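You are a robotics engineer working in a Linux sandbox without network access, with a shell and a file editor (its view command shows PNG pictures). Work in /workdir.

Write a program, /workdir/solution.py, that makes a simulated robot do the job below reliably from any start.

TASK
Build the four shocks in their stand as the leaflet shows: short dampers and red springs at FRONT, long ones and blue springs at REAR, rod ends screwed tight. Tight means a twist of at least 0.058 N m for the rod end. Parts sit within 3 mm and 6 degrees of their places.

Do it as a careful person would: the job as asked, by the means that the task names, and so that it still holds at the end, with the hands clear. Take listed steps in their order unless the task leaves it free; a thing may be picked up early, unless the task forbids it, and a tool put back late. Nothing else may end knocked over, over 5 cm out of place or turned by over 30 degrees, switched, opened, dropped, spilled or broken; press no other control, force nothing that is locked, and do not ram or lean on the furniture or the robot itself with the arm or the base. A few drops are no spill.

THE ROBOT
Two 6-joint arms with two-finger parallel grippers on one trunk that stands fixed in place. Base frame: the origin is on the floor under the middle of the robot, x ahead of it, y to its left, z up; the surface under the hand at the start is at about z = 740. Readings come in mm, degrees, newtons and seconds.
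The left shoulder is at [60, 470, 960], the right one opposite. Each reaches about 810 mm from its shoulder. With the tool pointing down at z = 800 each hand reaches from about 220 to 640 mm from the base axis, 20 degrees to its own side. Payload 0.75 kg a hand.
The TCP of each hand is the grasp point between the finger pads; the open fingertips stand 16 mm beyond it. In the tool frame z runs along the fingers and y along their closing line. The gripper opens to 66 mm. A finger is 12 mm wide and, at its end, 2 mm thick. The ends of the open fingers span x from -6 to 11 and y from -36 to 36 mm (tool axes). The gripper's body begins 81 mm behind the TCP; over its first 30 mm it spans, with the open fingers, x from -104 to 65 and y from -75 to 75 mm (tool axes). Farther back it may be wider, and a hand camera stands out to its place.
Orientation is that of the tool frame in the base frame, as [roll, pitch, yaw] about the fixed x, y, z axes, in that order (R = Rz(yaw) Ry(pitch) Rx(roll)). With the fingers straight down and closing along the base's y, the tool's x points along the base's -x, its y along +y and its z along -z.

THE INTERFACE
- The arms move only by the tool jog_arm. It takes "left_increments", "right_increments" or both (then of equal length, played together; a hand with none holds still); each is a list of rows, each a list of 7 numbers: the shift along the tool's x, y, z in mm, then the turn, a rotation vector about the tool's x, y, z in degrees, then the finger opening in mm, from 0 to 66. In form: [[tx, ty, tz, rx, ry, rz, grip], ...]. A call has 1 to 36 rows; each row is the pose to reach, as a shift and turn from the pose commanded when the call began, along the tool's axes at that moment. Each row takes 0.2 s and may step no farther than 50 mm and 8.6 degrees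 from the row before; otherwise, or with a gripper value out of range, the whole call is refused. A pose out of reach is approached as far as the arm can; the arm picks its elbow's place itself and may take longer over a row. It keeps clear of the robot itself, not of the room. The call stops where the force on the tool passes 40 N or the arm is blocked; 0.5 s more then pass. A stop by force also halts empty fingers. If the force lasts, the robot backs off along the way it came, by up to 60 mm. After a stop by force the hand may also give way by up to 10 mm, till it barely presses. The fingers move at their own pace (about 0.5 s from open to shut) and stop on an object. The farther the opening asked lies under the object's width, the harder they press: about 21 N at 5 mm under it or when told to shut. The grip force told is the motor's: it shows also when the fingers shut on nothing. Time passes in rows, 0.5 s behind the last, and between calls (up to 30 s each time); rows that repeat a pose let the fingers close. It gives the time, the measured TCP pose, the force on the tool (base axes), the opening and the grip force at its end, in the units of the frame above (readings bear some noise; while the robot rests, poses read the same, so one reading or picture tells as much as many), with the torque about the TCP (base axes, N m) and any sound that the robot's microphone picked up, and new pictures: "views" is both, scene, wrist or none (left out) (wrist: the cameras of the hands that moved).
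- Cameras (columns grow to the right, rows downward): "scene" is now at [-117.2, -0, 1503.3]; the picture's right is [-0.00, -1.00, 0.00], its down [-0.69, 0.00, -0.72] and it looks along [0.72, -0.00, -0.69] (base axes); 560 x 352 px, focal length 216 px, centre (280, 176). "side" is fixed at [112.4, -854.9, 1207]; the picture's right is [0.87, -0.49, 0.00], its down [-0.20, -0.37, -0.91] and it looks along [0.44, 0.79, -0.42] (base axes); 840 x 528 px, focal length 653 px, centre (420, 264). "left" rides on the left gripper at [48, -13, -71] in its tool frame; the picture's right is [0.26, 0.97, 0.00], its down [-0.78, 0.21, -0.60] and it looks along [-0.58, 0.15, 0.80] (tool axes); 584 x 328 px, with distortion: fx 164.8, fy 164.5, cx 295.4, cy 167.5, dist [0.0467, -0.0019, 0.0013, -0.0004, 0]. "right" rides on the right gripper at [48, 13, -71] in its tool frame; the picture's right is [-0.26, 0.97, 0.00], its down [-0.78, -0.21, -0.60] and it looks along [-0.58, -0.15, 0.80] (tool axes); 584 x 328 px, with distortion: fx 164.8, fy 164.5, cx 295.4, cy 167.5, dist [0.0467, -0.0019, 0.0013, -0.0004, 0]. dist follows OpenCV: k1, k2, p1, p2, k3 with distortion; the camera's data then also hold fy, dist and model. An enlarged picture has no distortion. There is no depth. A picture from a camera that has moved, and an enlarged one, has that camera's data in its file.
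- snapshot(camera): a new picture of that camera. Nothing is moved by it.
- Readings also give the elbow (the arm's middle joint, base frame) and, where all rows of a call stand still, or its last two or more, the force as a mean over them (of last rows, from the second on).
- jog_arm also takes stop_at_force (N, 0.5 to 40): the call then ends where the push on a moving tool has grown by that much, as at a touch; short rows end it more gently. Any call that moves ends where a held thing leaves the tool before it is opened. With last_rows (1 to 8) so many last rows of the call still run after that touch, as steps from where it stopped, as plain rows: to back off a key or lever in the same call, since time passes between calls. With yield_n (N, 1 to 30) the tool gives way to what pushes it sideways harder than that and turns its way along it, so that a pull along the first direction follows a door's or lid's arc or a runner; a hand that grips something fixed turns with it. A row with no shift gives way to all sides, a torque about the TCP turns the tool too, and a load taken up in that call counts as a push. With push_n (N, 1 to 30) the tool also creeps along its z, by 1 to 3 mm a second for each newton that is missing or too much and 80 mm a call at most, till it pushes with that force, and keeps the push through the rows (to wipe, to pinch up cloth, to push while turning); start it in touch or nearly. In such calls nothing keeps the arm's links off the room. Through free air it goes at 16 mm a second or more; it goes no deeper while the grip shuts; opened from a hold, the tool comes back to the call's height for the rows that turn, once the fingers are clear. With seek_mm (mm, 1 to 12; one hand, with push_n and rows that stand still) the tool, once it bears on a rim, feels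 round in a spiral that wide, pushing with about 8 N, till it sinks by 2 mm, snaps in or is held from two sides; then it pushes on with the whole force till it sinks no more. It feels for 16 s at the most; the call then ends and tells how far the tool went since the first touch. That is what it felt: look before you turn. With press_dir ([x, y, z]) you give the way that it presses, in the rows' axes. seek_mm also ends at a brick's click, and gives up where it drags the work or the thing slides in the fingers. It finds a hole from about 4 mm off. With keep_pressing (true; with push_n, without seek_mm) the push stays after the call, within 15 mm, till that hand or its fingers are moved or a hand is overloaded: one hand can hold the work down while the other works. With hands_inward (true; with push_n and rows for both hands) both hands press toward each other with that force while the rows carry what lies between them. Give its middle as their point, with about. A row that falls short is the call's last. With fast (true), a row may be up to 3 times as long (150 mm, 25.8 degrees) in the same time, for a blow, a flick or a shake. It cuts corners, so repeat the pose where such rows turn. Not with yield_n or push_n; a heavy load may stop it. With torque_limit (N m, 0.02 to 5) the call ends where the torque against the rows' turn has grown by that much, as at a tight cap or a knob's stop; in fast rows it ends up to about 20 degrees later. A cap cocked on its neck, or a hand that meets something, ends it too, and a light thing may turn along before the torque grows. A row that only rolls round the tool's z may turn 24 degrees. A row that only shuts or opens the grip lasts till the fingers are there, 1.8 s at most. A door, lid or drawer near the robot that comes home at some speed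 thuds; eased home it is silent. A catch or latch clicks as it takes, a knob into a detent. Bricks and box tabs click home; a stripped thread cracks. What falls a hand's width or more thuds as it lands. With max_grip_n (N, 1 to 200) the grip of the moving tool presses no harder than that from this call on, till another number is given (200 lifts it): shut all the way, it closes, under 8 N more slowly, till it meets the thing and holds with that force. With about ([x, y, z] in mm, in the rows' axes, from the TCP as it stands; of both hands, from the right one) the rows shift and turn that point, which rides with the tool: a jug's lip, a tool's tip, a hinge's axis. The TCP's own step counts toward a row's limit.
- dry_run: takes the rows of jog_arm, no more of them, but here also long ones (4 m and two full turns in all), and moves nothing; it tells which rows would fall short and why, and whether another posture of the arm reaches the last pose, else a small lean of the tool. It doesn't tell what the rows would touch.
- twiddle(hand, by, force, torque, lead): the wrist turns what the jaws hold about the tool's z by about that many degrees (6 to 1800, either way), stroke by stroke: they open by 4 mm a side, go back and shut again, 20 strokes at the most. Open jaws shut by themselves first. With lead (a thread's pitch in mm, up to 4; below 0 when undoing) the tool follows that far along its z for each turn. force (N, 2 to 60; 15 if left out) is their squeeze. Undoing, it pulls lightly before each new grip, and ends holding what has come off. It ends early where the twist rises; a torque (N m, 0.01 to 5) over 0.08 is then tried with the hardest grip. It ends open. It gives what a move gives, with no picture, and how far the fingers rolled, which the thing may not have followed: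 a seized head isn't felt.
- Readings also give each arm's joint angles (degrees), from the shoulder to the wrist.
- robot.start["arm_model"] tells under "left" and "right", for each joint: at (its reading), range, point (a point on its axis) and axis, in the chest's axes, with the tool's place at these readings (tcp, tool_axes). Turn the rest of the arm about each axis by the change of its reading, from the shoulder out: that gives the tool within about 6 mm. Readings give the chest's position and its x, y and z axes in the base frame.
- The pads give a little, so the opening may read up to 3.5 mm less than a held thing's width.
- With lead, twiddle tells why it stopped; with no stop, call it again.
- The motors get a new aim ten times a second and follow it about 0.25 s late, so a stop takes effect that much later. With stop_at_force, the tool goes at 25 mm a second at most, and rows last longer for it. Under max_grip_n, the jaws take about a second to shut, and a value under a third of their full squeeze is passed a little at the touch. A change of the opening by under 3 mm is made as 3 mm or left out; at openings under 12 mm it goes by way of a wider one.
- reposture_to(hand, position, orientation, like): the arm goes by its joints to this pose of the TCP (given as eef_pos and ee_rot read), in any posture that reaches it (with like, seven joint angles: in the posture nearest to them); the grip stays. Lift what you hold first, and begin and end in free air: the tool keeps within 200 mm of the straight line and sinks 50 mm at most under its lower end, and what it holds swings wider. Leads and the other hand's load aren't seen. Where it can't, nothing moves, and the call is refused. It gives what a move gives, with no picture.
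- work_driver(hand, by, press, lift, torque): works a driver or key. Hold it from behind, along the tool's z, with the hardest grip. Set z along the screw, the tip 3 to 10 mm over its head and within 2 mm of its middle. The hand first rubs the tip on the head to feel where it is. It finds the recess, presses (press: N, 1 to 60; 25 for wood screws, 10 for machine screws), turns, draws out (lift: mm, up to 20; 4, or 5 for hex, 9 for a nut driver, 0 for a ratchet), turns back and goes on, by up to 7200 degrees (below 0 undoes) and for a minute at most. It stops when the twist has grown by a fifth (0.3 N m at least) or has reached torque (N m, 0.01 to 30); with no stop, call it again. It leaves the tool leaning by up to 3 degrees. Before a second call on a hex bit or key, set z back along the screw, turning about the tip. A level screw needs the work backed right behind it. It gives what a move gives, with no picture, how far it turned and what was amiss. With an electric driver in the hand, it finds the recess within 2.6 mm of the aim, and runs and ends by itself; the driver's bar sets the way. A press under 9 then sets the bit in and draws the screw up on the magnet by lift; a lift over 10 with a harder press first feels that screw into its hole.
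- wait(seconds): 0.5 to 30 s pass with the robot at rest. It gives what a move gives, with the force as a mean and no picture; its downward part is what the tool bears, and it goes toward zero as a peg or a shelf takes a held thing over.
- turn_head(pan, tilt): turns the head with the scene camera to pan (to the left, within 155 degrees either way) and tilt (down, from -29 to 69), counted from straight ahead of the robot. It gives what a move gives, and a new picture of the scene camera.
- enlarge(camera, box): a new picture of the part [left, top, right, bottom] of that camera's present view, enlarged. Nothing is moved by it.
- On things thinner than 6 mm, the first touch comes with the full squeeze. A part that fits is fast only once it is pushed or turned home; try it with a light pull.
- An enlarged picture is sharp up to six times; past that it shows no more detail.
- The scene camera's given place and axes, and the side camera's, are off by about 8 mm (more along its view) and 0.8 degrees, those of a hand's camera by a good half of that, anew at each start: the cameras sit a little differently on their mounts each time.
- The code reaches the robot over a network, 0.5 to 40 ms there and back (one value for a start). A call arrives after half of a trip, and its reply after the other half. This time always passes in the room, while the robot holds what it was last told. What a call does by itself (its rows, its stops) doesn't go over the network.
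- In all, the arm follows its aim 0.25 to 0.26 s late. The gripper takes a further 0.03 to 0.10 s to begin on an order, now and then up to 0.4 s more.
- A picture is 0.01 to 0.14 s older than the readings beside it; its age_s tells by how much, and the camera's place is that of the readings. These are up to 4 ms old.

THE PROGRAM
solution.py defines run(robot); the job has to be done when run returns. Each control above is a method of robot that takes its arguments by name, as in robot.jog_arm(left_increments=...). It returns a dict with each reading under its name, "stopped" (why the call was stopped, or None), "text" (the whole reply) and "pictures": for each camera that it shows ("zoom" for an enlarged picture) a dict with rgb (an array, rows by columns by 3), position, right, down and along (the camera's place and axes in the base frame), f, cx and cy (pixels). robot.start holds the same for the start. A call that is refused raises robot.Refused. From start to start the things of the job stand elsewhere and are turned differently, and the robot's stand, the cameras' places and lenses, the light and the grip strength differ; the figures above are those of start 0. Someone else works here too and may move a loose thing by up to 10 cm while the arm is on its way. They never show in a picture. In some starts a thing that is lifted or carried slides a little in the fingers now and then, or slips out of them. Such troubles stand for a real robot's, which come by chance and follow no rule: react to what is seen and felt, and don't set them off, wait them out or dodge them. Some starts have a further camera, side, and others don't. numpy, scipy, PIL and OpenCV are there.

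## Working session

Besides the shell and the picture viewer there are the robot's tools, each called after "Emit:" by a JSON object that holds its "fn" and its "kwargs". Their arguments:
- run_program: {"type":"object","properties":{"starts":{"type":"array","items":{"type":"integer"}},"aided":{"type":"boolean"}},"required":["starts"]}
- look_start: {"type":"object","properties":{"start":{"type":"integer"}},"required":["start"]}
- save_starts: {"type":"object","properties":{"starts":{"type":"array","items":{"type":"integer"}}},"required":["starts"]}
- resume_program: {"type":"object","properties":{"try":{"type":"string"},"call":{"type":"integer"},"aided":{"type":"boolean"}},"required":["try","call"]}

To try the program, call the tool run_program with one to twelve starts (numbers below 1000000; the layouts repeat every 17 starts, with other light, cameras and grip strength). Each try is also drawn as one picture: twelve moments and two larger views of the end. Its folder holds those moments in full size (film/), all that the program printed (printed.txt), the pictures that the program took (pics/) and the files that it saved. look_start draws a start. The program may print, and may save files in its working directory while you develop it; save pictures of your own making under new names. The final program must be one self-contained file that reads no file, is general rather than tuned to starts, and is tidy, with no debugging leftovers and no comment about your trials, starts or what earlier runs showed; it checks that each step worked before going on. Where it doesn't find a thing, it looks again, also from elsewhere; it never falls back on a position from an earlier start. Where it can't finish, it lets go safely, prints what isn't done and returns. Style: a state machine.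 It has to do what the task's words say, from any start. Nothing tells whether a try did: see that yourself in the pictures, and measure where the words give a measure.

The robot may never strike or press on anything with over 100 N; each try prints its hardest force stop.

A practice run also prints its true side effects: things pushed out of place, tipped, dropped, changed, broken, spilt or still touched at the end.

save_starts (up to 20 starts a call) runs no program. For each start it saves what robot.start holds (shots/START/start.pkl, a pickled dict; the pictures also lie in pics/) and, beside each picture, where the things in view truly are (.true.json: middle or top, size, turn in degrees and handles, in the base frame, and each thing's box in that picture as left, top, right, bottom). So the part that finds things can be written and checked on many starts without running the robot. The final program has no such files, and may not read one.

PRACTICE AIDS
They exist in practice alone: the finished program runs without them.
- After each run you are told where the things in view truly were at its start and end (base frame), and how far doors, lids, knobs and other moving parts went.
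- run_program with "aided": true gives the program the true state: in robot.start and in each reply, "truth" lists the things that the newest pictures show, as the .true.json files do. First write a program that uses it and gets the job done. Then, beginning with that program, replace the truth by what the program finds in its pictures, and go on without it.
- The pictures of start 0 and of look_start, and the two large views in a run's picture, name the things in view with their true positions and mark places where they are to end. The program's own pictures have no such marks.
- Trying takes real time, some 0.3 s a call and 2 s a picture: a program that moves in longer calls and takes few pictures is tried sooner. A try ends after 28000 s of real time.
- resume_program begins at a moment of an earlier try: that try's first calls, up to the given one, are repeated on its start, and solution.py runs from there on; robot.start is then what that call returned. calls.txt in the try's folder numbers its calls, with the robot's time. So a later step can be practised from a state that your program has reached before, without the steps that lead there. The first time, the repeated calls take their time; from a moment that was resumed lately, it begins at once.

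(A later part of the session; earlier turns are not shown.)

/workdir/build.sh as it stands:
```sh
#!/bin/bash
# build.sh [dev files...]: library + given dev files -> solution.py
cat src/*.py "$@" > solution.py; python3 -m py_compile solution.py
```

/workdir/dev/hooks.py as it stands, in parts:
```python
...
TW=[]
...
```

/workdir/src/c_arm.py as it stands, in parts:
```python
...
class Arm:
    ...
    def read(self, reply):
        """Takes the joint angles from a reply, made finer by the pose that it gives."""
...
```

```bash
cd /workdir; cat dev/hooks.py; cat src/c_arm.py
```

```text
import pickle,time,os,sys,traceback,zlib
np.set_printoptions(precision=1,suppress=True,linewidth=200)
NOTES=[]; PICS={}; TRACE=[]; STROKES=[]; DEV={}
def _f(x):
    if isinstance(x,(float,np.floating)): return '%.2f'%x if abs(x)<1 else '%.1f'%x
    if isinstance(x,np.ndarray): return '('+','.join('%.1f'%v for v in x.ravel())+')'
    return str(x)
def note(*a):
    NOTES.append(' '.join(map(_f,a))); open('notes.txt','a').write(NOTES[-1]+'\n')
def trace(x): TRACE.append(x)
def traced():
    t=[x for x in TRACE if x[2]<2.5][:1]+TRACE[-1:]; n=len(TRACE); TRACE.clear(); return '%d:'%n+''.join(map(_f,t))
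def roll(A): return np.array(A.reply[A.side+'_wrist_torque'])@A.forward(A.q)[1][:,2]
TW=[]
def twisted(A,t):
    if len(t)>1: TW[-1]='['+'/'.join('%d'%round(100*x) for x in t)+']'
    elif DEV.get('lastn')!=DEV['robot'].n: TW.append('%d'%round(100*t[0]))
    DEV['lastn']=DEV['robot'].n
def stroked(A,start,now,error,gap,stopped): STROKES.append('%.0f>%.0f e%.1f g%.1f/%.1f t%s%s'%(start,now,error,gap,A.gap,','.join(TW),' MET' if stopped else '')); TW.clear()
def near(d):
    if d<75: note('NEAR',d,[x.name for x in traceback.extract_stack()[-6:-2]])
def strokes():
    t='\n   '+' | '.join(STROKES); STROKES.clear(); return t
def dump(v):
    return dict(v.__dict__,rgb=cv2.imencode('.jpg',np.clip(v.rgb,0,255).astype(np.uint8),[1,96,cv2.IMWRITE_JPEG_SAMPLING_FACTOR,cv2.IMWRITE_JPEG_SAMPLING_FACTOR_444])[1],blocked=cv2.imencode('.png',(v.blocked>127).astype(np.uint8))[1],maps={})
def keep(name,v,shape=None,p=None,R=None):
    PICS['%d h%d %s'%(len(PICS),DEV['job'].hops,name)]=(dump(v),None if shape is None else outline(v,shape,p,R)[0]@R.T+p,(p,R))
def shot(job,views):
    for v in views: keep('pano',v)
    note('  parts',' '.join('%s%s(%d,%d,%d)'%(short(p),'' if p.upright() else '_',*p.at(p.height/2)) for p in job.bench.loose))
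def short(p):
    c={'damper':'d','spring':'s','cup':'c','rod end':'e'}[p.kind]; return c.upper() if p.long else c
def describe(h):
    f=lambda R:'%d/%d'%(round(azimuth(R)),round(atan2(-R[2,0],-R[2,2])))
    return '%s%s(%d,%d) %s %s>%s%s c%.0f @%d'%(short(h.part),'' if h.part.upright() else '_',*h.part.at(h.part.waist)[:2],h.arm.side[0].upper()+'N'*isinstance(h,Nudge)+('P%d%+d'%(h.pinch,h.aside) if h.pinch else ''),f(h.part.R@h.grasp),f(h.goal.R@h.grasp),'#%d'%h.slot if h.slot is not None else '(%d,%d)'%tuple(h.goal.at(h.goal.waist)[:2])+'_'*(not h.goal.upright()),h.cost,DEV['robot'].n)
class Count:
    def __init__(s,robot,n=0): s.r=robot; s.n=n; s.start=robot.start; s.Refused=robot.Refused
    def __getattr__(s,k):
        f=getattr(s.__dict__['r'],k)
        def g(**a):
            s.n+=1; r=f(**a)
            if r.get('stopped'): note('STOPPED',s.n,str(r['stopped'])[:150],[x.name for x in traceback.extract_stack()[-7:-1]])
            for l in r.get('text','').split('\n'):
                if l.lower().startswith(('sound','heard')) or 'sound' in l.split(':')[0]: note('SOUND',s.n,l[:100],[x.name for x in traceback.extract_stack()[-5:-1]])
            return r
        return g
def checkpoint(job):
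    robot=DEV['robot']
    class Pk(pickle.Pickler):
        def persistent_id(s,o): return 'robot' if o is robot else o.__name__ if isinstance(o,type) and globals().get(o.__name__) is o and o.__module__==Count.__module__ else None
    for A in job.arms: A.reply={k:v for k,v in A.reply.items() if k!='pictures'}
    with open('ck%d.pkl'%(job.hops+1),'wb') as f: Pk(f).dump((robot.n,job))
def restore(path,robot):
    class Up(pickle.Unpickler):
        def persistent_load(s,k): return robot if k=='robot' else globals()[k]
    robot.n,obj=Up(open(path,'rb')).load()
    if not hasattr(obj,"askew"): obj.askew=[False]*4
    if not hasattr(obj,"threads"): obj.threads=[Thread() for _ in range(4)]
    return obj
RESUME=None; UNTIL=999
_choose=Job.choose
def _ch(self):
    if self.hops>=UNTIL: checkpoint(self); return self.finish
    return _choose(self)
_ch.__name__='choose'; Job.choose=_ch
def run(robot):
    robot=DEV['robot']=Count(robot); t=time.time()
    try:
        job=DEV['job']=restore(RESUME,robot) if RESUME else Job(robot)
        job.run(job.choose if RESUME else job.calibrate)
    except Exception: note('CRASH',traceback.format_exc()[-700:])
    finally:
        pickle.dump((PICS,DEV.get('tw',[])),open('log.pkl','wb'))
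        print('hops',DEV['job'].hops,'calls',robot.n,'%.0f s cpu %.0f mem %d'%(time.time()-t,time.process_time(),__import__('resource').getrusage(0).ru_maxrss/1024),[n[8:90] for n in NOTES if n.startswith('TROUBLE')][:6],[n[:110] for n in NOTES if n.startswith(('STOPPED','SOUND'))][:4],[n for n in NOTES if n.startswith('CRASH')])
# ---------------------------------------------------------------- arms

class Arm:
    """One arm: its kinematics, their calibration, and moves that allow for the joints' friction.

    Joint vectors hold waist, shoulder, elbow, forearm roll, wrist pitch and wrist roll.
    """

    # Standard errors of the joint zeros, the camera's seat, the base's place, the links' flex and the base's tilt.
    DOUBT = np.r_[[3.0] * 6, [4.0] * 3, [0.5] * 3, 50.0, 50.0, 10.0, [1.0] * 3, 0.3, 0.3]
    # Per joint: lag = sag + sag per load + direction * (play + play per load), and how far each term is in doubt.
    FRICTION = np.array([[0, 0, 0.15, 0], [0, -1.65, 0.15, 1.15], [0, -0.3, 0.2, 0.2],
                         [0, -0.8, 0.2, 0.1], [0, -0.3, 0.2, 0.1], [0, 0, 0.2, 0]])
    FRICTION_DOUBT = np.outer([0.05, 0.3, 0.15, 0.12, 0.12, 0.08], [0.7, 1.0, 0.5, 0.7])

    def __init__(self, robot, side):
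        self.robot, self.side = robot, side
        start = robot.start
        model = start["arm_model"][side]
        used = [0, 1, 3, 4, 5, 6]
        shoulder, elbow, wrist = np.array(model["point"])[[1, 3, 5]]
        self.shoulder = shoulder + start["chest position"]
        self.lengths = norm(np.array([elbow - shoulder, wrist - elbow, model["tcp"] - wrist]))
        bend = angle(elbow - shoulder, Z) * np.sign((elbow - shoulder)[:2] @ (wrist - shoulder)[:2]) - model["at"][1]
        self.mirror = model["axis"][0][2]
        self.signs = np.array([self.mirror, 1, 1, self.mirror, 1, self.mirror])
        self.zeros = np.array([0, bend, -bend, 0, 0, 0])
        self.limits = np.array(model["range"])[used] + self.zeros[:, None]
        self.limits[2, 0], self.limits[4, 0] = 4.0, 2.0
        self.used = used
        self.calibration = np.zeros(len(self.DOUBT))
        self.sightings = []
        self.held, self.adrift = None, True
        self.drift = np.zeros(6)
        self.read(start)
        self.aim = self.forward(self.q)
        self.grip = self.gap
        camera, (p, R) = View(start["pictures"][side]), self.aim
        self.camera_seat = R.T @ (camera.p - p), R.T @ camera.R
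        self.friction = self.FRICTION.copy()
        self.friction_doubt = np.array([np.diag(row ** 2) for row in self.FRICTION_DOUBT])

    # --- kinematics as the motors read them

    def chain(self, q):
        upper = rot_z(q[..., 0]) @ rot_y(q[..., 1])
        fore = upper @ rot_y(q[..., 2])
        R = fore @ rot_z(q[..., 3]) @ rot_y(q[..., 4]) @ rot_z(q[..., 5])
        elbow = self.shoulder + self.lengths[0] * upper[..., 2]
        wrist = elbow + self.lengths[1] * fore[..., 2]
        return elbow, wrist, wrist + self.lengths[2] * R[..., 2], R

    def forward(self, q):
        return self.chain(q)[2:]

    def inverse(self, p, R):
        a, b, c = self.lengths
        d = p - c * R[..., 2] - self.shoulder
        elbow = np.degrees(np.arccos(np.clip((dot(d, d) - a * a - b * b) / (2 * a * b), -1, 1)))
        waist = atan2(d[..., 1], d[..., 0])
        shoulder = atan2(norm(d[..., :2]), d[..., 2]) - atan2(b * sin(elbow), a + b * cos(elbow))
        M = (rot_z(waist) @ rot_y(shoulder + elbow)).mT @ R
        return stack(waist, shoulder, elbow, atan2(M[..., 1, 2], M[..., 0, 2]),
                     atan2(norm(M[..., :2, 2]), M[..., 2, 2]), atan2(M[..., 2, 1], -M[..., 2, 0]))

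    def load(self, q):
        """Gravity's lever on each joint, about 1 at full stretch."""
        elbow, wrist, p, R = self.chain(q)
        out, middle, moment = heading(q[..., 0]), (wrist + p) / 2, np.cross(R[..., 2], -Z)
        return stack(0, dot(middle - self.shoulder, out) / 600, dot(middle - elbow, out) / 350,
                     dot(moment, unit(wrist - elbow)), dot(moment, (R @ rot_z(-q[..., 5]))[..., 1]), 0)

    # --- calibrated kinematics

    def flex(self, q, c):
        return c[:6] + np.r_[0, c[15], c[16], c[17], c[17], 0] * self.load(q)

    def to_world(self, p, c):
        return self.shoulder + (p - self.shoulder) @ rot([c[18], c[19], 0]).T + c[12:15] - MAT_HEIGHT * Z

    def model_pose(self, q, c):
        p, R = self.forward(q + self.flex(q, c))
        return self.to_world(p, c), rot([c[18], c[19], 0]) @ R

    def camera_in_tool(self, c=None):
        c = self.calibration if c is None else c
        return self.camera_seat[0] + c[6:9], rot(c[9:12]) @ self.camera_seat[1]

    def pose(self):
        """The hand's true pose in the world."""
        p, R = self.model_pose(self.q, self.calibration)
        return p + self.drift[:3], rot(self.drift[3:]) @ R

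    def camera(self):
        (p, R), (seat, axes) = self.pose(), self.camera_in_tool()
        return p + R @ seat, R @ axes

    def joints(self, p, R):
        """The joint readings at which the hand truly has this pose."""
        c = self.calibration
        tilt = rot([c[18], c[19], 0]).T
        place = self.shoulder + (p - self.drift[:3] + MAT_HEIGHT * Z - c[12:15] - self.shoulder) @ tilt.T
        q = self.inverse(place, tilt @ rot(-self.drift[3:]) @ R)
        return q - self.flex(q - c[:6], c)

    def links(self, q):
        """Points along the arm's two links, in the world."""
        elbow, wrist = self.chain(q)[:2]
        return self.to_world(np.r_[np.linspace(self.shoulder, elbow, 6), np.linspace(elbow, wrist, 8)], self.calibration)

    def margin(self, q):
        """Degrees left to the nearest joint limit or singular posture."""
        return np.minimum(q - self.limits[:, 0], self.limits[:, 1] - q).min(-1)

    def calibrate(self):
        def misfit(c):
            seat, axes = self.camera_in_tool(c)
            rows = [c / self.DOUBT]
            for q, seen_p, seen_R, errors in self.sightings:
                p, R = self.model_pose(q, c)
                rows.append(np.r_[seen_p - p - R @ seat, rotvec(seen_R @ (R @ axes).T)]
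                            / np.hypot(errors, [0.3, 0.3, 0.3, 0.08, 0.08, 0.08]))
            return np.concatenate(rows)

        fit = least_squares(misfit, self.calibration, loss="soft_l1", f_scale=2.0, x_scale=self.DOUBT, max_nfev=15)
        self.calibration, self.drift = fit.x, np.zeros(6)
        return np.abs(fit.fun[len(fit.x):]).reshape(-1, 6).max(1)

    # --- readings and pictures

    def read(self, reply):
        """Takes the joint angles from a reply, made finer by the pose that it gives."""
        q = np.array(reply[self.side + "_joint angles"])[self.used] * self.signs + self.zeros
        seen_p = np.array(reply[self.side + "_eef_pos"])
        seen_R = Rotation.from_euler("xyz", reply[self.side + "_ee_rot"], degrees=True).as_matrix()

        def misfit(joints):
            p, R = self.forward(joints)
            return np.r_[(seen_p - p) / 0.06, rotvec(seen_R @ R.T) / 0.04, (q - joints) / 0.04]

        error = misfit(q)
        slope = np.array([error - misfit(q + 0.01 * e) for e in np.eye(6)]).T / 0.01
        self.q = q + np.linalg.lstsq(slope, error, rcond=None)[0]
        self.gap = reply[self.side + "_finger_gap"]
        self.reply = reply

    def placed(self, picture, mat=None):
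        """The picture as a view in the world; the pose read with it brings the joints up to date."""
        view = View(picture, mat)
        R = view.R @ self.camera_seat[1].T
        p = view.p - R @ self.camera_seat[0]
        self.q = self.q + wrap(self.inverse(p, R) - self.inverse(*self.forward(self.q)))
        view.p, view.R = self.camera()
        self.hide_fingers(view)
        return view

    def hide_fingers(self, view):
        p, R = self.pose()
        for finger in finger_points(self.gap, zs=(16, 0, -20, -40, -54)):
            view.block(finger @ R.T + p, 0.6 * view.scale(p))

    def look(self, doubt=1.0):
        """A wide picture; where it shows the grid, the hand's pose is corrected by it."""
        view = self.placed(self.robot.snapshot(camera=self.side)["pictures"][self.side])
        view.errors = GridLocator(view).locate(doubt)
        if view.errors is not None and doubt <= 1:
            p, R = self.camera()
            known = np.array([0.6, 0.6, 0.6, 0.15, 0.15, 0.15]) ** 2
            gain = known / (known + view.errors ** 2)
            turn = gain[3:] * rotvec(view.R @ R.T)
            shift = gain[:3] * (view.p - p) + np.cross(np.radians(turn), self.pose()[0] - p)
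            self.drift = self.drift + np.r_[shift, turn]
            view.p, view.R = self.camera()
        return view

    def enlarged(self, wide, middle, half):
        middle = np.clip(middle, half, wide.size - half)
        box = [int(round(x)) for x in np.r_[middle - half, middle + half]]
        return self.placed(self.robot.enlarge(camera=self.side, box=box)["pictures"]["zoom"], wide.mat).lit_like(wide)

    def zoom(self, wide, points, margin=6.0, most=6.0):
        """An enlarged picture that holds these world points with a margin (mm) round them."""
        points = np.atleast_2d(points)
        wide.p, wide.R = self.camera()
        local = (points - wide.p) @ wide.R
        uv = wide.pixels(local)
        pad = margin * wide.focal[0] / max(local[:, 2].min(), 20.0)
        middle = (uv.min(0) + uv.max(0)) / 2
        half = wide.size / 2 * np.clip(((np.ptp(uv, axis=0) + 2 * pad) / wide.size).max(), 1 / most, 0.9)
        view = self.enlarged(wide, middle, half)
        view.demand = 0.25
        return view

    def panorama(self, power=4.2):
        """The half of the wide view that the shut fingers leave free, stitched from enlarged pictures."""
        wide = self.placed(self.robot.snapshot(camera=self.side)["pictures"][self.side])
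        focal, half = power * wide.focal[0], wide.size / (2 * power)
        size = (focal * np.array([3.0, 1.1])).astype(int)
        lens = np.array([[focal, 0, 1.5 * focal], [0, focal, focal], [0, 0, 1]])
        rgb, best = np.zeros((size[1], size[0], 3), np.float32), np.zeros(size[::-1], np.uint8)
        inland = np.minimum.outer(*(np.minimum(np.arange(n), np.arange(n)[::-1]) for n in wide.size[::-1])).astype(np.uint8)
        for v in np.linspace(half[1], wide.centre[1] - 0.5 * half[1], 3):
            for u in np.linspace(1.25 * half[0], wide.size[0] - 1.25 * half[0], 5):
                tile = self.enlarged(wide, np.array([u, v]), half)
                (fx, fy), (cx, cy) = tile.focal, tile.centre
                warp = lens @ self.camera()[1].T @ tile.R @ np.linalg.inv([[fx, 0, cx], [0, fy, cy], [0, 0, 1]])
                depth = cv2.warpPerspective(inland, warp, size)
                rgb[depth > best] = cv2.warpPerspective(tile.rgb, warp, size)[depth > best]
                best = np.maximum(best, depth)
        p, R = self.camera()
        view = View(dict(rgb=rgb, f=focal, cx=lens[0, 2] + 0.5, cy=lens[1, 2] + 0.5, position=p,
                         right=R[:, 0], down=R[:, 1], along=R[:, 2]), wide.mat)
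        view.blocked[best < 2] = 255
        self.hide_fingers(view)
        view.errors = GridLocator(view).locate(1.0)
        view.rgb = cv2.convertScaleAbs(view.rgb)
        return view

    # --- moves

    def lag_terms(self, q, direction):
        load = self.load(q)
        return np.c_[np.ones(6), load, direction, direction * np.abs(load)]

    def lag(self, q, direction):
        """How far the command has to lead the joints while they slide that way (0: stay put)."""
        return (self.friction * self.lag_terms(q, direction)).sum(1)

    def jitter(self, turning=True):
        """Standard error, in each joint, of the aim that the motors get; it is less while the aim does not turn."""
        p, R = self.forward(self.q)
        shaken = [self.inverse(p + 0.3 * e, R) for e in np.eye(3)] + [self.inverse(p, rot(0.25 * turning * e) @ R) for e in np.eye(3)]
        return norm(wrap(np.array(shaken) - self.inverse(p, R)).T)

    def learn_friction(self, lag, direction, pushed):
        terms, jitter = self.lag_terms(self.q, direction), self.jitter()
        for j in np.flatnonzero(pushed):
            doubt = self.friction_doubt[j] + np.diag((0.06 * self.FRICTION_DOUBT[j]) ** 2)
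            variance = terms[j] @ doubt @ terms[j] + jitter[j] ** 2 + 0.06 ** 2
            surprise = lag[j] - self.friction[j] @ terms[j]
            gain = doubt @ terms[j] / (variance * max(1.0, surprise ** 2 / variance / 4))
            self.friction[j] += gain * surprise
            self.friction_doubt[j] = doubt - np.outer(gain, terms[j] @ doubt)

    def send(self, commands):
        """Plays (joints, opening) commands, one a row, with rows put between those too far apart."""
        poses, (p0, R0) = [], self.aim
        for q, grip in commands:
            p, R = self.forward(np.clip(q, self.limits[:, 0] + 0.05, self.limits[:, 1] - 0.05))
            turn = rotvec(R0.T @ R)
            steps = int(max(norm(p - p0) / 48, norm(turn) / 8.4)) + 1
            poses += [(p0 + (p - p0) * k / steps, R0 @ rot(turn * k / steps), grip) for k in range(1, steps + 1)]
            p0, R0 = p, R
        while poses:
            count = len(poses) if len(poses) <= 36 else min(36, len(poses) - 6)
            (p0, R0), batch, poses = self.aim, poses[:count], poses[count:]
            far = [k for k, pose in enumerate(batch) if norm(rotvec(R0.T @ pose[1])) > 150]
            if far:
                batch, poses = batch[:far[0]], batch[far[0]:] + poses
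            rows = [[*map(float, np.r_[R0.T @ (p - p0), rotvec(R0.T @ R)]), min(float(grip), 66.0)] for p, R, grip in batch]
            reply = self.robot.jog_arm(**{self.side + "_increments": rows})
            self.aim, self.grip = batch[-1][:2], batch[-1][2]
            self.read(reply)
            p, R = self.forward(self.q)
            if reply["stopped"] or norm(p - self.aim[0]) > 70 or norm(rotvec(R @ self.aim[1].T)) > 14:
                self.aim, self.adrift = (p, R), True
                raise Trouble(f"the {self.side} arm was held up: {reply['stopped'] or 'it fell short'}")

    def anchor(self, q):
        """Goes to a posture by an absolute command, after which the aim is known exactly."""
        p, R = self.forward(q)
        joints = np.zeros(7)
        joints[self.used] = (q - self.zeros) * self.signs
        self.read(self.robot.reposture_to(hand=self.side, position=p.tolist(), like=joints.tolist(),
                                          orientation=Rotation.from_matrix(R).as_euler("xyz", degrees=True).tolist()))
        self.aim, self.adrift = (p, R), False

    def regain(self):
        """After a stop the aim is not known: lifts the hand clear and anchors it there."""
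        if self.adrift:
            self.shift(45 * Z)
            self.anchor(self.q + self.lag(self.q, np.zeros(6)))

    def leading(self, path, grip):
        """The commands that draw the joints along these postures, and the way in which each joint slides last."""
        commands, last, direction = [], self.q, np.zeros(6)
        for q in path:
            step = q - last
            moving = np.abs(step) > 0.02
            direction = np.where(moving, np.sign(step), direction)
            last = np.where(moving, q, last)
            commands.append((q + self.lag(q, direction), grip))
        return commands, direction

    def glide(self, path, grip=None, dwell=3, free=True):
        """Follows a list of joint postures and ends with the command in the middle of the joints' play."""
        grip = self.grip if grip is None else grip
        (commands, direction), goal = self.leading(path, grip), path[-1]
        self.send(commands + commands[-1:] * dwell + [(goal + self.lag(goal, np.zeros(6)), grip)])
        if free:
            self.learn_friction(commands[-1][0] - self.q, direction, (direction != 0) & (np.abs(self.q - goal) < 2.5))

    def relax(self):
        """Takes off whatever force the hand exerts."""
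        self.send([(self.q + self.lag(self.q, np.zeros(6)), self.grip)])

    def line(self, poses, step=25.0, start=None):
        """Joint postures along straight pieces through these poses."""
        path, (p0, R0) = [], start or self.pose()
        for p, R in poses:
            turn = rotvec(R0.T @ R)
            steps = int(max(norm(p - p0) / step, norm(turn) / min(7.0, step))) + 1
            path += [self.joints(p0 + (p - p0) * k / steps, R0 @ rot(turn * k / steps)) for k in range(1, steps + 1)]
            p0, R0 = p, R
        return path

    def sweep(self, q0, q1):
        """Postures along a straight line in the joints."""
        steps = int(max(np.abs(q1 - q0) / [3.5, 3.5, 4, 5, 5, 6.5])) + 1
        return [q0 + (q1 - q0) * k / steps for k in range(1, steps + 1)]

    def cone(self, point, pad, R, turn):
        """Postures that turn the tool from R round the upright through the point, with the pad on it, as far as the arm reaches."""
        attitudes = rot_z(np.linspace(0, turn, int(abs(turn) / 7) + 2)[1:]) @ R
        postures = (self.joints(point - turned @ pad, turned) for turned in attitudes)
        return list(itertools.takewhile(lambda q: self.margin(q) > 0, postures)) or [self.q]

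    def twist(self, readings=0):
        """The torque (N m) against a turn round the tool's z: as last read, or the mean with so many more readings."""
        torques = [self.reply[self.side + "_wrist_torque"]]
        for _ in range(readings):
            self.squeeze(self.grip, 1)
            torques.append(self.reply[self.side + "_wrist_torque"])
        twisted(self, [-dot(torque, self.forward(self.q)[1][:, 2]) for torque in torques])
        return -dot(np.mean(torques, 0), self.forward(self.q)[1][:, 2])

    def turn(self, path, rows):
        """Turns what the fingers hold along the path, so many rows at a time; yields the hand's azimuth after each piece."""
        commands = self.leading(path, 0)[0]
        for k in range(0, len(commands), rows):
            self.send(commands[k:k + rows])
            yield azimuth(self.pose()[1])

    def bulk(self):
        """Points over the hand and what it holds, in the tool's frame."""
        return np.concatenate([gripper_points(self.gap)] + ([self.held.in_hand()] if self.held else []))

    def body(self, q):
        """Points over the links, the hand and what it holds, in the world."""
        p, R = self.model_pose(q, self.calibration)
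        return np.r_[self.bulk() @ R.T + p, self.links(q)]

    def berth(self, other, p, R):
        """How near this arm comes to the other one on its way to that pose."""
        busy = cKDTree(other.body(other.q))
        return min(busy.query(self.body(q))[0].min() for q in self.sweep(self.q, self.joints(p, R))[::-2])

    def over(self, p, R, ceiling):
        """The place straight over p at which the hand and what it holds clear the ceiling."""
        return p + max(ceiling - p[2] - (self.bulk() @ R[2]).min(), 0) * Z

    def rise(self, ceiling):
        p, R = self.pose()
        if self.over(p, R, ceiling)[2] > p[2] + 4:
            self.move(self.over(p, R, ceiling), R)

    def swing(self, p, R, ceiling, walls, grip=None):
        """Goes to a pose by the joints, with the shoulder raised wherever the way would dip under the ceiling or meet a wall."""
        path, bulk = np.array(self.sweep(self.q, self.joints(p, R))), self.bulk()
        raised = np.zeros(len(path))
        for k, q in enumerate(path[:-1]):
            spare = min(20, 7 * (k + 1), 7 * (len(path) - 1 - k))
            while raised[k] < 40:
                place, axes = self.model_pose(q - raised[k] * np.eye(6)[1], self.calibration)
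                points = bulk @ axes.T + place
                if points[:, 2].min() > ceiling + spare - 3 and walls.clearance(points) > spare / 2:
                    break
                raised[k] += 1
        apart = np.abs(np.subtract.outer(*[np.arange(len(path))] * 2))
        path[:-1, 1] -= (raised - 3 * apart).max(1)[:-1]
        self.glide(list(path), grip)

    def move(self, p, R, grip=None, step=25.0, free=True):
        self.glide(self.line([(p, R)], step), grip, free=free)

    def settle(self, p, R, within=0.4, tries=6, point=np.zeros(3), weights=(1, 1, 0.5)):
        """Corrects the pose until that point of the tool is within so many mm of its place."""
        for attempt in range(tries + 1):
            now_p, now_R = self.pose()
            error = norm((p + R @ point - now_p - now_R @ point) * weights)
            if attempt == tries or error < within and norm(rotvec(R @ now_R.T)) < 1.0:
                return error
            self.move(p, R)

    def squeeze(self, opening, rows=2):
        """Works the fingers alone; returns the gap that they come to."""
        self.read(self.robot.jog_arm(**{self.side + "_increments": [[0.0] * 6 + [min(float(opening), 66.0)]] * rows}))
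        self.grip = opening
        return self.gap

    def spot(self, point):
        """Where that point of the tool is in the world."""
        p, R = self.pose()
        return p + R @ point

    def shift(self, step):
        """Shifts the command without turning it, which keeps the aim steady."""
        p, R = self.aim
        self.send([(self.inverse(p + step, R), self.grip)])

    def lower(self, point, entry, R, depth, lead=0.0):
        """Lowers a point of the tool onto entry and up to depth beyond it; returns how deep it got.

        The steps keep within the fan of directions in which no joint has to turn back; lead starts them farther out.
        """
        out = unit((entry - self.shoulder) * [1, 1, 0])
        side = np.cross(Z, out)
        elbow, wrist = self.chain(self.joints(entry - R @ point, R))[:2]
        least, most = (link[2] / dot(link, out) for link in (wrist - elbow, wrist - self.shoulder))
        slant = min(-0.05, most - 0.15)
        start = entry - R @ point + 16 * (Z - slant * out) + lead * out - 2.8 * side
        for _ in range(3):
            self.move(start + 8 * (Z - slant * out) - 3 * side, R)
            q = self.joints(start, R)
            sliding = np.sign(q - self.q) * [0, 0, 0, 1, 1, 1] + [1, 1, 1, 0, 0, 0]
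            self.send([(q + self.lag(q, sliding), self.grip)] * 2)
            wide = dot(self.spot(point) - entry, out + slant * Z) - lead
            note("wide", wide)
            if -1.3 < wide < 2.5:
                break
            start = start - 0.8 * (wide - 0.4) * out
        parked, last_aside, stalled, lowest = False, np.inf, 0.0, np.inf
        while True:
            offset = self.spot(point) - entry
            trace(offset @ np.array([out, side, Z]).T)
            height, aside = offset[2], -dot(offset, side)
            if height < lowest - 0.4:
                lowest, stalled = height, 0.0
            if height < -depth or stalled > (4.5 if height < 2 else 9):
                return -height
            down = np.clip(0.3 * abs(height), 1.0, 2.5)
            wide = dot(offset, out) + slant * max(height, 0)
            outward = np.clip(slant * down * (height > 0) - 0.45 * (wide - 0.2) * (height > 0), (least - 0.15) * down, most * down)
            if parked or height < 0.5:
                sideways = 0.0
            elif aside < 0.65:
                parked, sideways = True, -1.3
            else:
                sideways = np.clip(0.5 * (aside - 0.3), 0.2, 1.6) + 0.25 * (last_aside - aside < 0.1)
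            self.shift(outward * out + sideways * side - down * Z)
            last_aside, stalled = aside, stalled + down


    def coax(self, point, entry, R, depth):
        """Works a tapered tip that has caught in its slot's mouth on in, turning it to and fro under a light push."""
        for turn in (5, -5, 9, -9):
            offset, turned = self.spot(point) - entry, rot_z(turn) @ R
            self.move(entry + offset * [-0.5, -0.5, 1] - 6 * Z - turned @ point, turned, free=False)
            note("coax", self.spot(point) - entry)
            if self.spot(point)[2] < entry[2] - 6:
                self.move(entry - (depth + 2) * Z - R @ point, R, free=False)
                break
        return (entry - self.spot(point))[2]
```

```bash
cd /workdir; python3 - <<'E'
s=open('dev/hooks.py').read()
s=s.replace("""    if len(t)>1: TW[-1]='['+'/'.join('%d'%round(100*x) for x in t)+']'""","""    if len(t)>1: TW.append('['+'/'.join('%d'%round(100*x) for x in t)+']')""")
open('dev/hooks.py','w').write(s)
E
grep -h "HOP" runs/062_start103/notes.txt | tail -2; cat exp/c3.py; cat exp/c4.py; cat tq.sh
```

```text
HOP 12 c(602,122) L -38/20>-37/20#0 c5 @662
HOP 13 e(522,-142) R -8/30>90/30#3 c2 @711
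import re,sys,glob,numpy as np,cv2
rows=[]
for path in sorted(sum((glob.glob('/workdir/runs/%s_start*/notes.txt'%r) for r in sys.argv[1:]),[])):
    run=path.split('/')[3]; L=open(path).read().split('\n')
    for i,l in enumerate(L):
        if not l.startswith('screwed'): continue
        k=max(j for j in range(i) if L[j].startswith('HOP')); hop=L[k]
        if 'turn' in hop or any(x.startswith('screwed') for x in L[k:i]): continue
        first,lean=map(int,re.search(r'>(-?\d+)/(\d+)#',hop).groups()); total=90; prev=first-90; S=[]
        t=re.sub(r'\[([^\]]*)\]',lambda m:'%.1f'%np.mean(list(map(int,m.group(1).split('/')))),L[i+1].strip())
        for s in t.split(' | '):
            w=s.split(); a,b=map(int,w[0].split('>')); t0=total+90*round((a-prev)/90)+prev-a; total=t0+a-b; prev=b
            r=np.array(list(map(float,w[3][1:].split(',')))); az=np.linspace(a,b,len(r)+1)[1:]
            S.append((t0+a-az,az,r,float(w[2][1:].split('/')[0])<10.5))
        rows.append((total,'%s#%s %d %d'%(run[-2:],hop.split('#')[1][0],lean,total),S,lean))
rows.sort(key=lambda r:r[0]); C=4; W,H=400,110
im=np.full((H*-(-len(rows)//C),W*C,3),255,np.uint8)
for n,(total,name,S,lean) in enumerate(rows):
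    x0,y0=n%C*W,n//C*H; X=lambda t:int(x0+W-10-(max(total,2260 if total>2100 else total)-t)*1.0); Y=lambda r:int(y0+75-r*4)
    cv2.rectangle(im,(x0,y0),(x0+W,y0+H),(0,0,0)); cv2.putText(im,name,(x0+3,y0+14),0,.5,(0,0,0))
    for v in (0,5.8,9): cv2.line(im,(x0,Y(v)),(x0+W,Y(v)),(200,200,200))
    for t in (2100,2150,2200,2250):
        if total>2100: cv2.line(im,(X(t),y0),(X(t),y0+H),(220,220,220))
    A=np.concatenate([s[1] for s in S[:-3] if len(s[2])>5] or [[0]]); R=np.concatenate([s[2] for s in S[:-3] if len(s[2])>5] or [[0]])
    for t,az,r,face in S:
        w=np.exp(-((az[:,None]-A)/12)**2); r=(r-w@R/(w.sum(1)+1))/np.cos(np.radians(lean))
        P=np.array([(X(a),Y(b)) for a,b in zip(t,r) if X(a)>x0],np.int32)
        if len(P): cv2.polylines(im,[P],False,(0,0,255) if face else (255,0,0)); [cv2.circle(im,tuple(map(int,p)),1,(0,0,0)) for p in P]
cv2.imwrite('v/a.png',im)
import re,sys,glob,numpy as np
rows=[]
for path in sorted(sum((glob.glob('/workdir/runs/%s_start*/notes.txt'%r) for r in sys.argv[1:]),[])):
    run=path.split('/')[3]; L=open(path).read().split('\n')
    for i,l in enumerate(L):
        if not l.startswith('screwed'): continue
        k=max(j for j in range(i) if L[j].startswith('HOP')); hop=L[k]
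        if 'turn' in hop or any(x.startswith('screwed') for x in L[k:i]): continue
        first,lean=map(int,re.search(r'>(-?\d+)/(\d+)#',hop).groups()); total=90; prev=first-90; S=[]
        t=re.sub(r'\[([^\]]*)\]',lambda m:'%.1f'%np.mean(list(map(int,m.group(1).split('/')))),L[i+1].strip())
        met=False
        for s in t.split(' | '):
            w=s.split(); a,b=map(int,w[0].split('>')); t0=total+90*round((a-prev)/90)+prev-a; total=t0+a-b; prev=b
            r=np.array(list(map(float,w[3][1:].split(',')))); az=np.linspace(a,b,len(r)+1)[1:]
            if len(r)>5 and not met: S.append(np.c_[t0+a-az,az,r][1:])
            met='MET' in s
        if total<2170 or not S: continue
        D=np.concatenate(S); B=np.exp(-((D[:,1:2]-np.linspace(first-90,first,5))/20)**2); best=None
        for seat in range(1950,2350,5):
            A=np.c_[B,np.ones(len(D))]; y=D[:,2]-np.maximum(D[:,0]-seat,0)*0.125*np.cos(np.radians(lean)); e=y-A@np.linalg.lstsq(A,y,rcond=1e-3)[0]; c=np.sqrt(e**2+4).sum()
            if best is None or c<best[0]: best=c,seat
        dep=[x.split()[1] for x in L[k:i] if x.startswith('depth')]
        rows.append((best[1],'%d %s#%s%s %d/%d d%s end%d'%(best[1],run[-2:],hop.split('#')[1][0],hop.split()[3][0],first,lean,','.join(dep),total-best[1])))
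print(' | '.join(r for _,r in sorted(rows)))
#!/bin/bash
for r in "$@"; do echo "== $r"; grep -A1 "^screwed" $r/notes.txt | grep "|" | python3 -c "
import sys,re
for l in sys.stdin:
    l=re.sub(r'\[([^\]]*)\]',lambda m:'%d*'%round(sum(map(int,m.group(1).split('/')))/len(m.group(1).split('/'))),l.strip()); S=l.split(' | '); o=[]
    for s in S:
        if 'MET' in s:
            w=s.split(); o.append('%s %s %s/%s'%(w[0],'F' if float(w[2][1:].split('/')[0])<10.5 else 'R',','.join(w[3][1:].replace('*','').split(',')[-3:]),w[4][3:]))
    print(len(S),' | '.join(o))"; done
```

```bash
cd /workdir; printf "UNTIL=14\nRESUME='/workdir/runs/062_start103/ck13.pkl'\n" > dev/opt.py; ./build.sh dev/hooks.py dev/opt.py
```

```text
(no output)
```

Emit:
{"fn": "resume_program", "kwargs": {"try": "062_start103", "call": 711}}

```text
start 103: the program ran to its end; ended at 1700 s after 678 calls; force stops 0; side effects: none; picture: runs/063_start103/film.png
truly, at the start (base frame, mm): short damper middle [596.0, 293.0, 801.0], turned -102.0 degrees; red spring middle [441.0, 344.0, 769.0], turned -120.0 degrees; spring cup middle [392.0, -359.0, 747.0], turned -53.0 degrees; short damper middle [600.0, 389.0, 801.0], turned -95.0 degrees; red spring middle [374.0, 322.0, 769.0], turned -57.0 degrees; spring cup middle [597.0, -228.0, 747.0], turned -47.0 degrees; long damper middle [598.0, 341.0, 809.0], turned -88.0 degrees; blue spring middle [344.0, 189.0, 777.0], turned 20.0 degrees; spring cup middle [602.0, 122.0, 747.0], turned -13.0 degrees; long damper middle [594.0, 245.0, 809.0], turned -81.0 degrees; blue spring middle [425.0, 288.0, 777.0], turned -10.0 degrees; spring cup middle [417.0, -38.0, 747.0], turned 115.0 degrees; rod end middle [522.0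, -143.0, 766.0], turned -97.0 degrees; rod end middle [526.0, -185.0, 766.0], turned -87.0 degrees; rod end middle [512.0, -223.0, 759.0], turned -139.0 degrees; rod end middle [516.0, -313.0, 745.0], turned 177.0 degrees
truly, at the end (base frame, mm): short damper middle [505.0, 78.0, 805.0], turned -90.0 degrees; red spring middle [505.0, 134.0, 814.0], turned -97.0 degrees; spring cup middle [505.0, 22.0, 862.0], turned -169.0 degrees; short damper middle [505.0, 134.0, 805.0], turned -90.0 degrees; red spring middle [505.0, 78.0, 814.0], turned 30.0 degrees; spring cup middle [505.0, -34.0, 862.0], turned -40.0 degrees; long damper middle [505.0, 22.0, 813.0], turned -90.0 degrees; blue spring middle [504.0, -34.0, 822.0], turned 112.0 degrees; spring cup middle [505.0, 134.0, 846.0], turned -13.0 degrees; long damper middle [505.0, -34.0, 813.0], turned -92.0 degrees; blue spring middle [505.0, 22.0, 822.0], turned 71.0 degrees; spring cup middle [505.0, 78.0, 846.0], turned 121.0 degrees; rod end middle [505.0, -34.0, 881.0], turned -64.0 degrees; rod end middle [505.0, 22.0, 881.0], turned -43.0 degrees; rod end middle [511.0, -226.0, 759.0], turned -138.0 degrees; rod end middle [516.0, -313.0, 745.0], turned 177.0 degrees
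Not done: shock 1 from the front lacks its rod end.
Not done: shock 2 from the front lacks its rod end.
hops 14 calls 1389 395 s cpu 17 mem 158 [] [] []
```

```bash
cd /workdir; cut -c1-260 runs/063_start103/notes.txt | grep -v "^ guide\|^wide\|^watch"; python3 exp/c3.py 063; python3 exp/c4.py 063
```

```text
HOP 13 e(522,-142) R -8/30>90/30#3 c2 @711
sight 1.0 1.0 (-0.0,-0.4,0.0) (-0.0,0.0,0.9)
reach 0.58
grip 12.8
carried 12.8
gauge 0.90 0.79 (-4.5,-0.1,0.5) (3.2,12.9,5.7)
gauge 0.95 0.90 (-0.3,-0.3,-0.4) (-3.4,1.2,-2.3)
depth 2.3 21:(-0.0,0.1,1.7)(2.9,-0.0,-2.3)
first (0.3,0.9,-0.2) 12.8
screwed 23 -22.4 -2 0 1 -1 -3 -1 -1 2 2 3 2 8 3 7 5 6 5 5 6 7 8 7 14 10 
   92>0 e0.7 g7.5/7.5 t7 | 92>0 e1.2 g12.8/12.8 t0 | 92>0 e0.7 g7.5/7.5 t-3 | 92>0 e0.9 g12.8/12.8 t-1 | 92>0 e0.8 g7.5/7.5 t-2 | 92>0 e0.8 g12.8/12.8 t-2 | 92>0 e1.2 g7.0/7.0 t-3 | 92>0 e0.4 g12.8/12.8 t-1 | 92>0 e0.9 g7.0/7.0 t-2 | 92>0 e0.7 g12.8/12.8 t-3 |
seated 0.96 0.98 (0.0,-0.5,-0.3) 0.64
cupoff 0.93 0.38
HOP 14 e(526,-184) R 10/45>90/45#2 c13 @1058
sight 1.0 1.0 (-1.3,-1.9,-0.2) (-0.0,0.0,-6.6)
reach 0.31
grip 12.8
carried 12.8
gauge 0.88 0.90 (-2.4,0.2,-0.1) (4.6,7.4,7.4)
gauge 0.96 0.92 (-0.0,-0.9,-0.3) (-8.5,2.4,3.7)
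depth 2.4 17:(-0.3,0.2,1.0)(1.0,0.3,-2.4)
first (1.0,1.7,4.7) 12.8
screwed 23 -1.8 -3 3 -2 3 1 0 4 3 1 6 3 2 11 1 5 10 5 5 2 15 21 
   92>0 e1.2 g7.5/7.5 t1 | 92>1 e0.6 g12.8/12.8 t-9 | 93>0 e1.1 g7.5/7.3 t-4 | 92>1 e1.5 g12.8/12.8 t-8 | 93>1 e1.1 g9.0/7.5 t-3 | 93>1 e0.7 g12.8/12.8 t0 | 93>0 e1.1 g7.0/7.0 t1 | 92>1 e0.8 g12.8/12.8 t-5 | 93>1 e0.5 g7.7/7.7 t-4 | 93>1 e1.7 g12.8/12.8 t-6 | 
seated 0.92 0.81 (-0.1,0.7,0.2) 0.51
cupoff 0.90 0.32
2110 03#2R 90/45 d2.4 end100 | 2135 03#3R 90/30 d2.3 end94
```

```bash
cd /workdir; printf "UNTIL=999\n" > dev/opt.py; ./build.sh dev/hooks.py dev/opt.py
```

```text
(no output)
```

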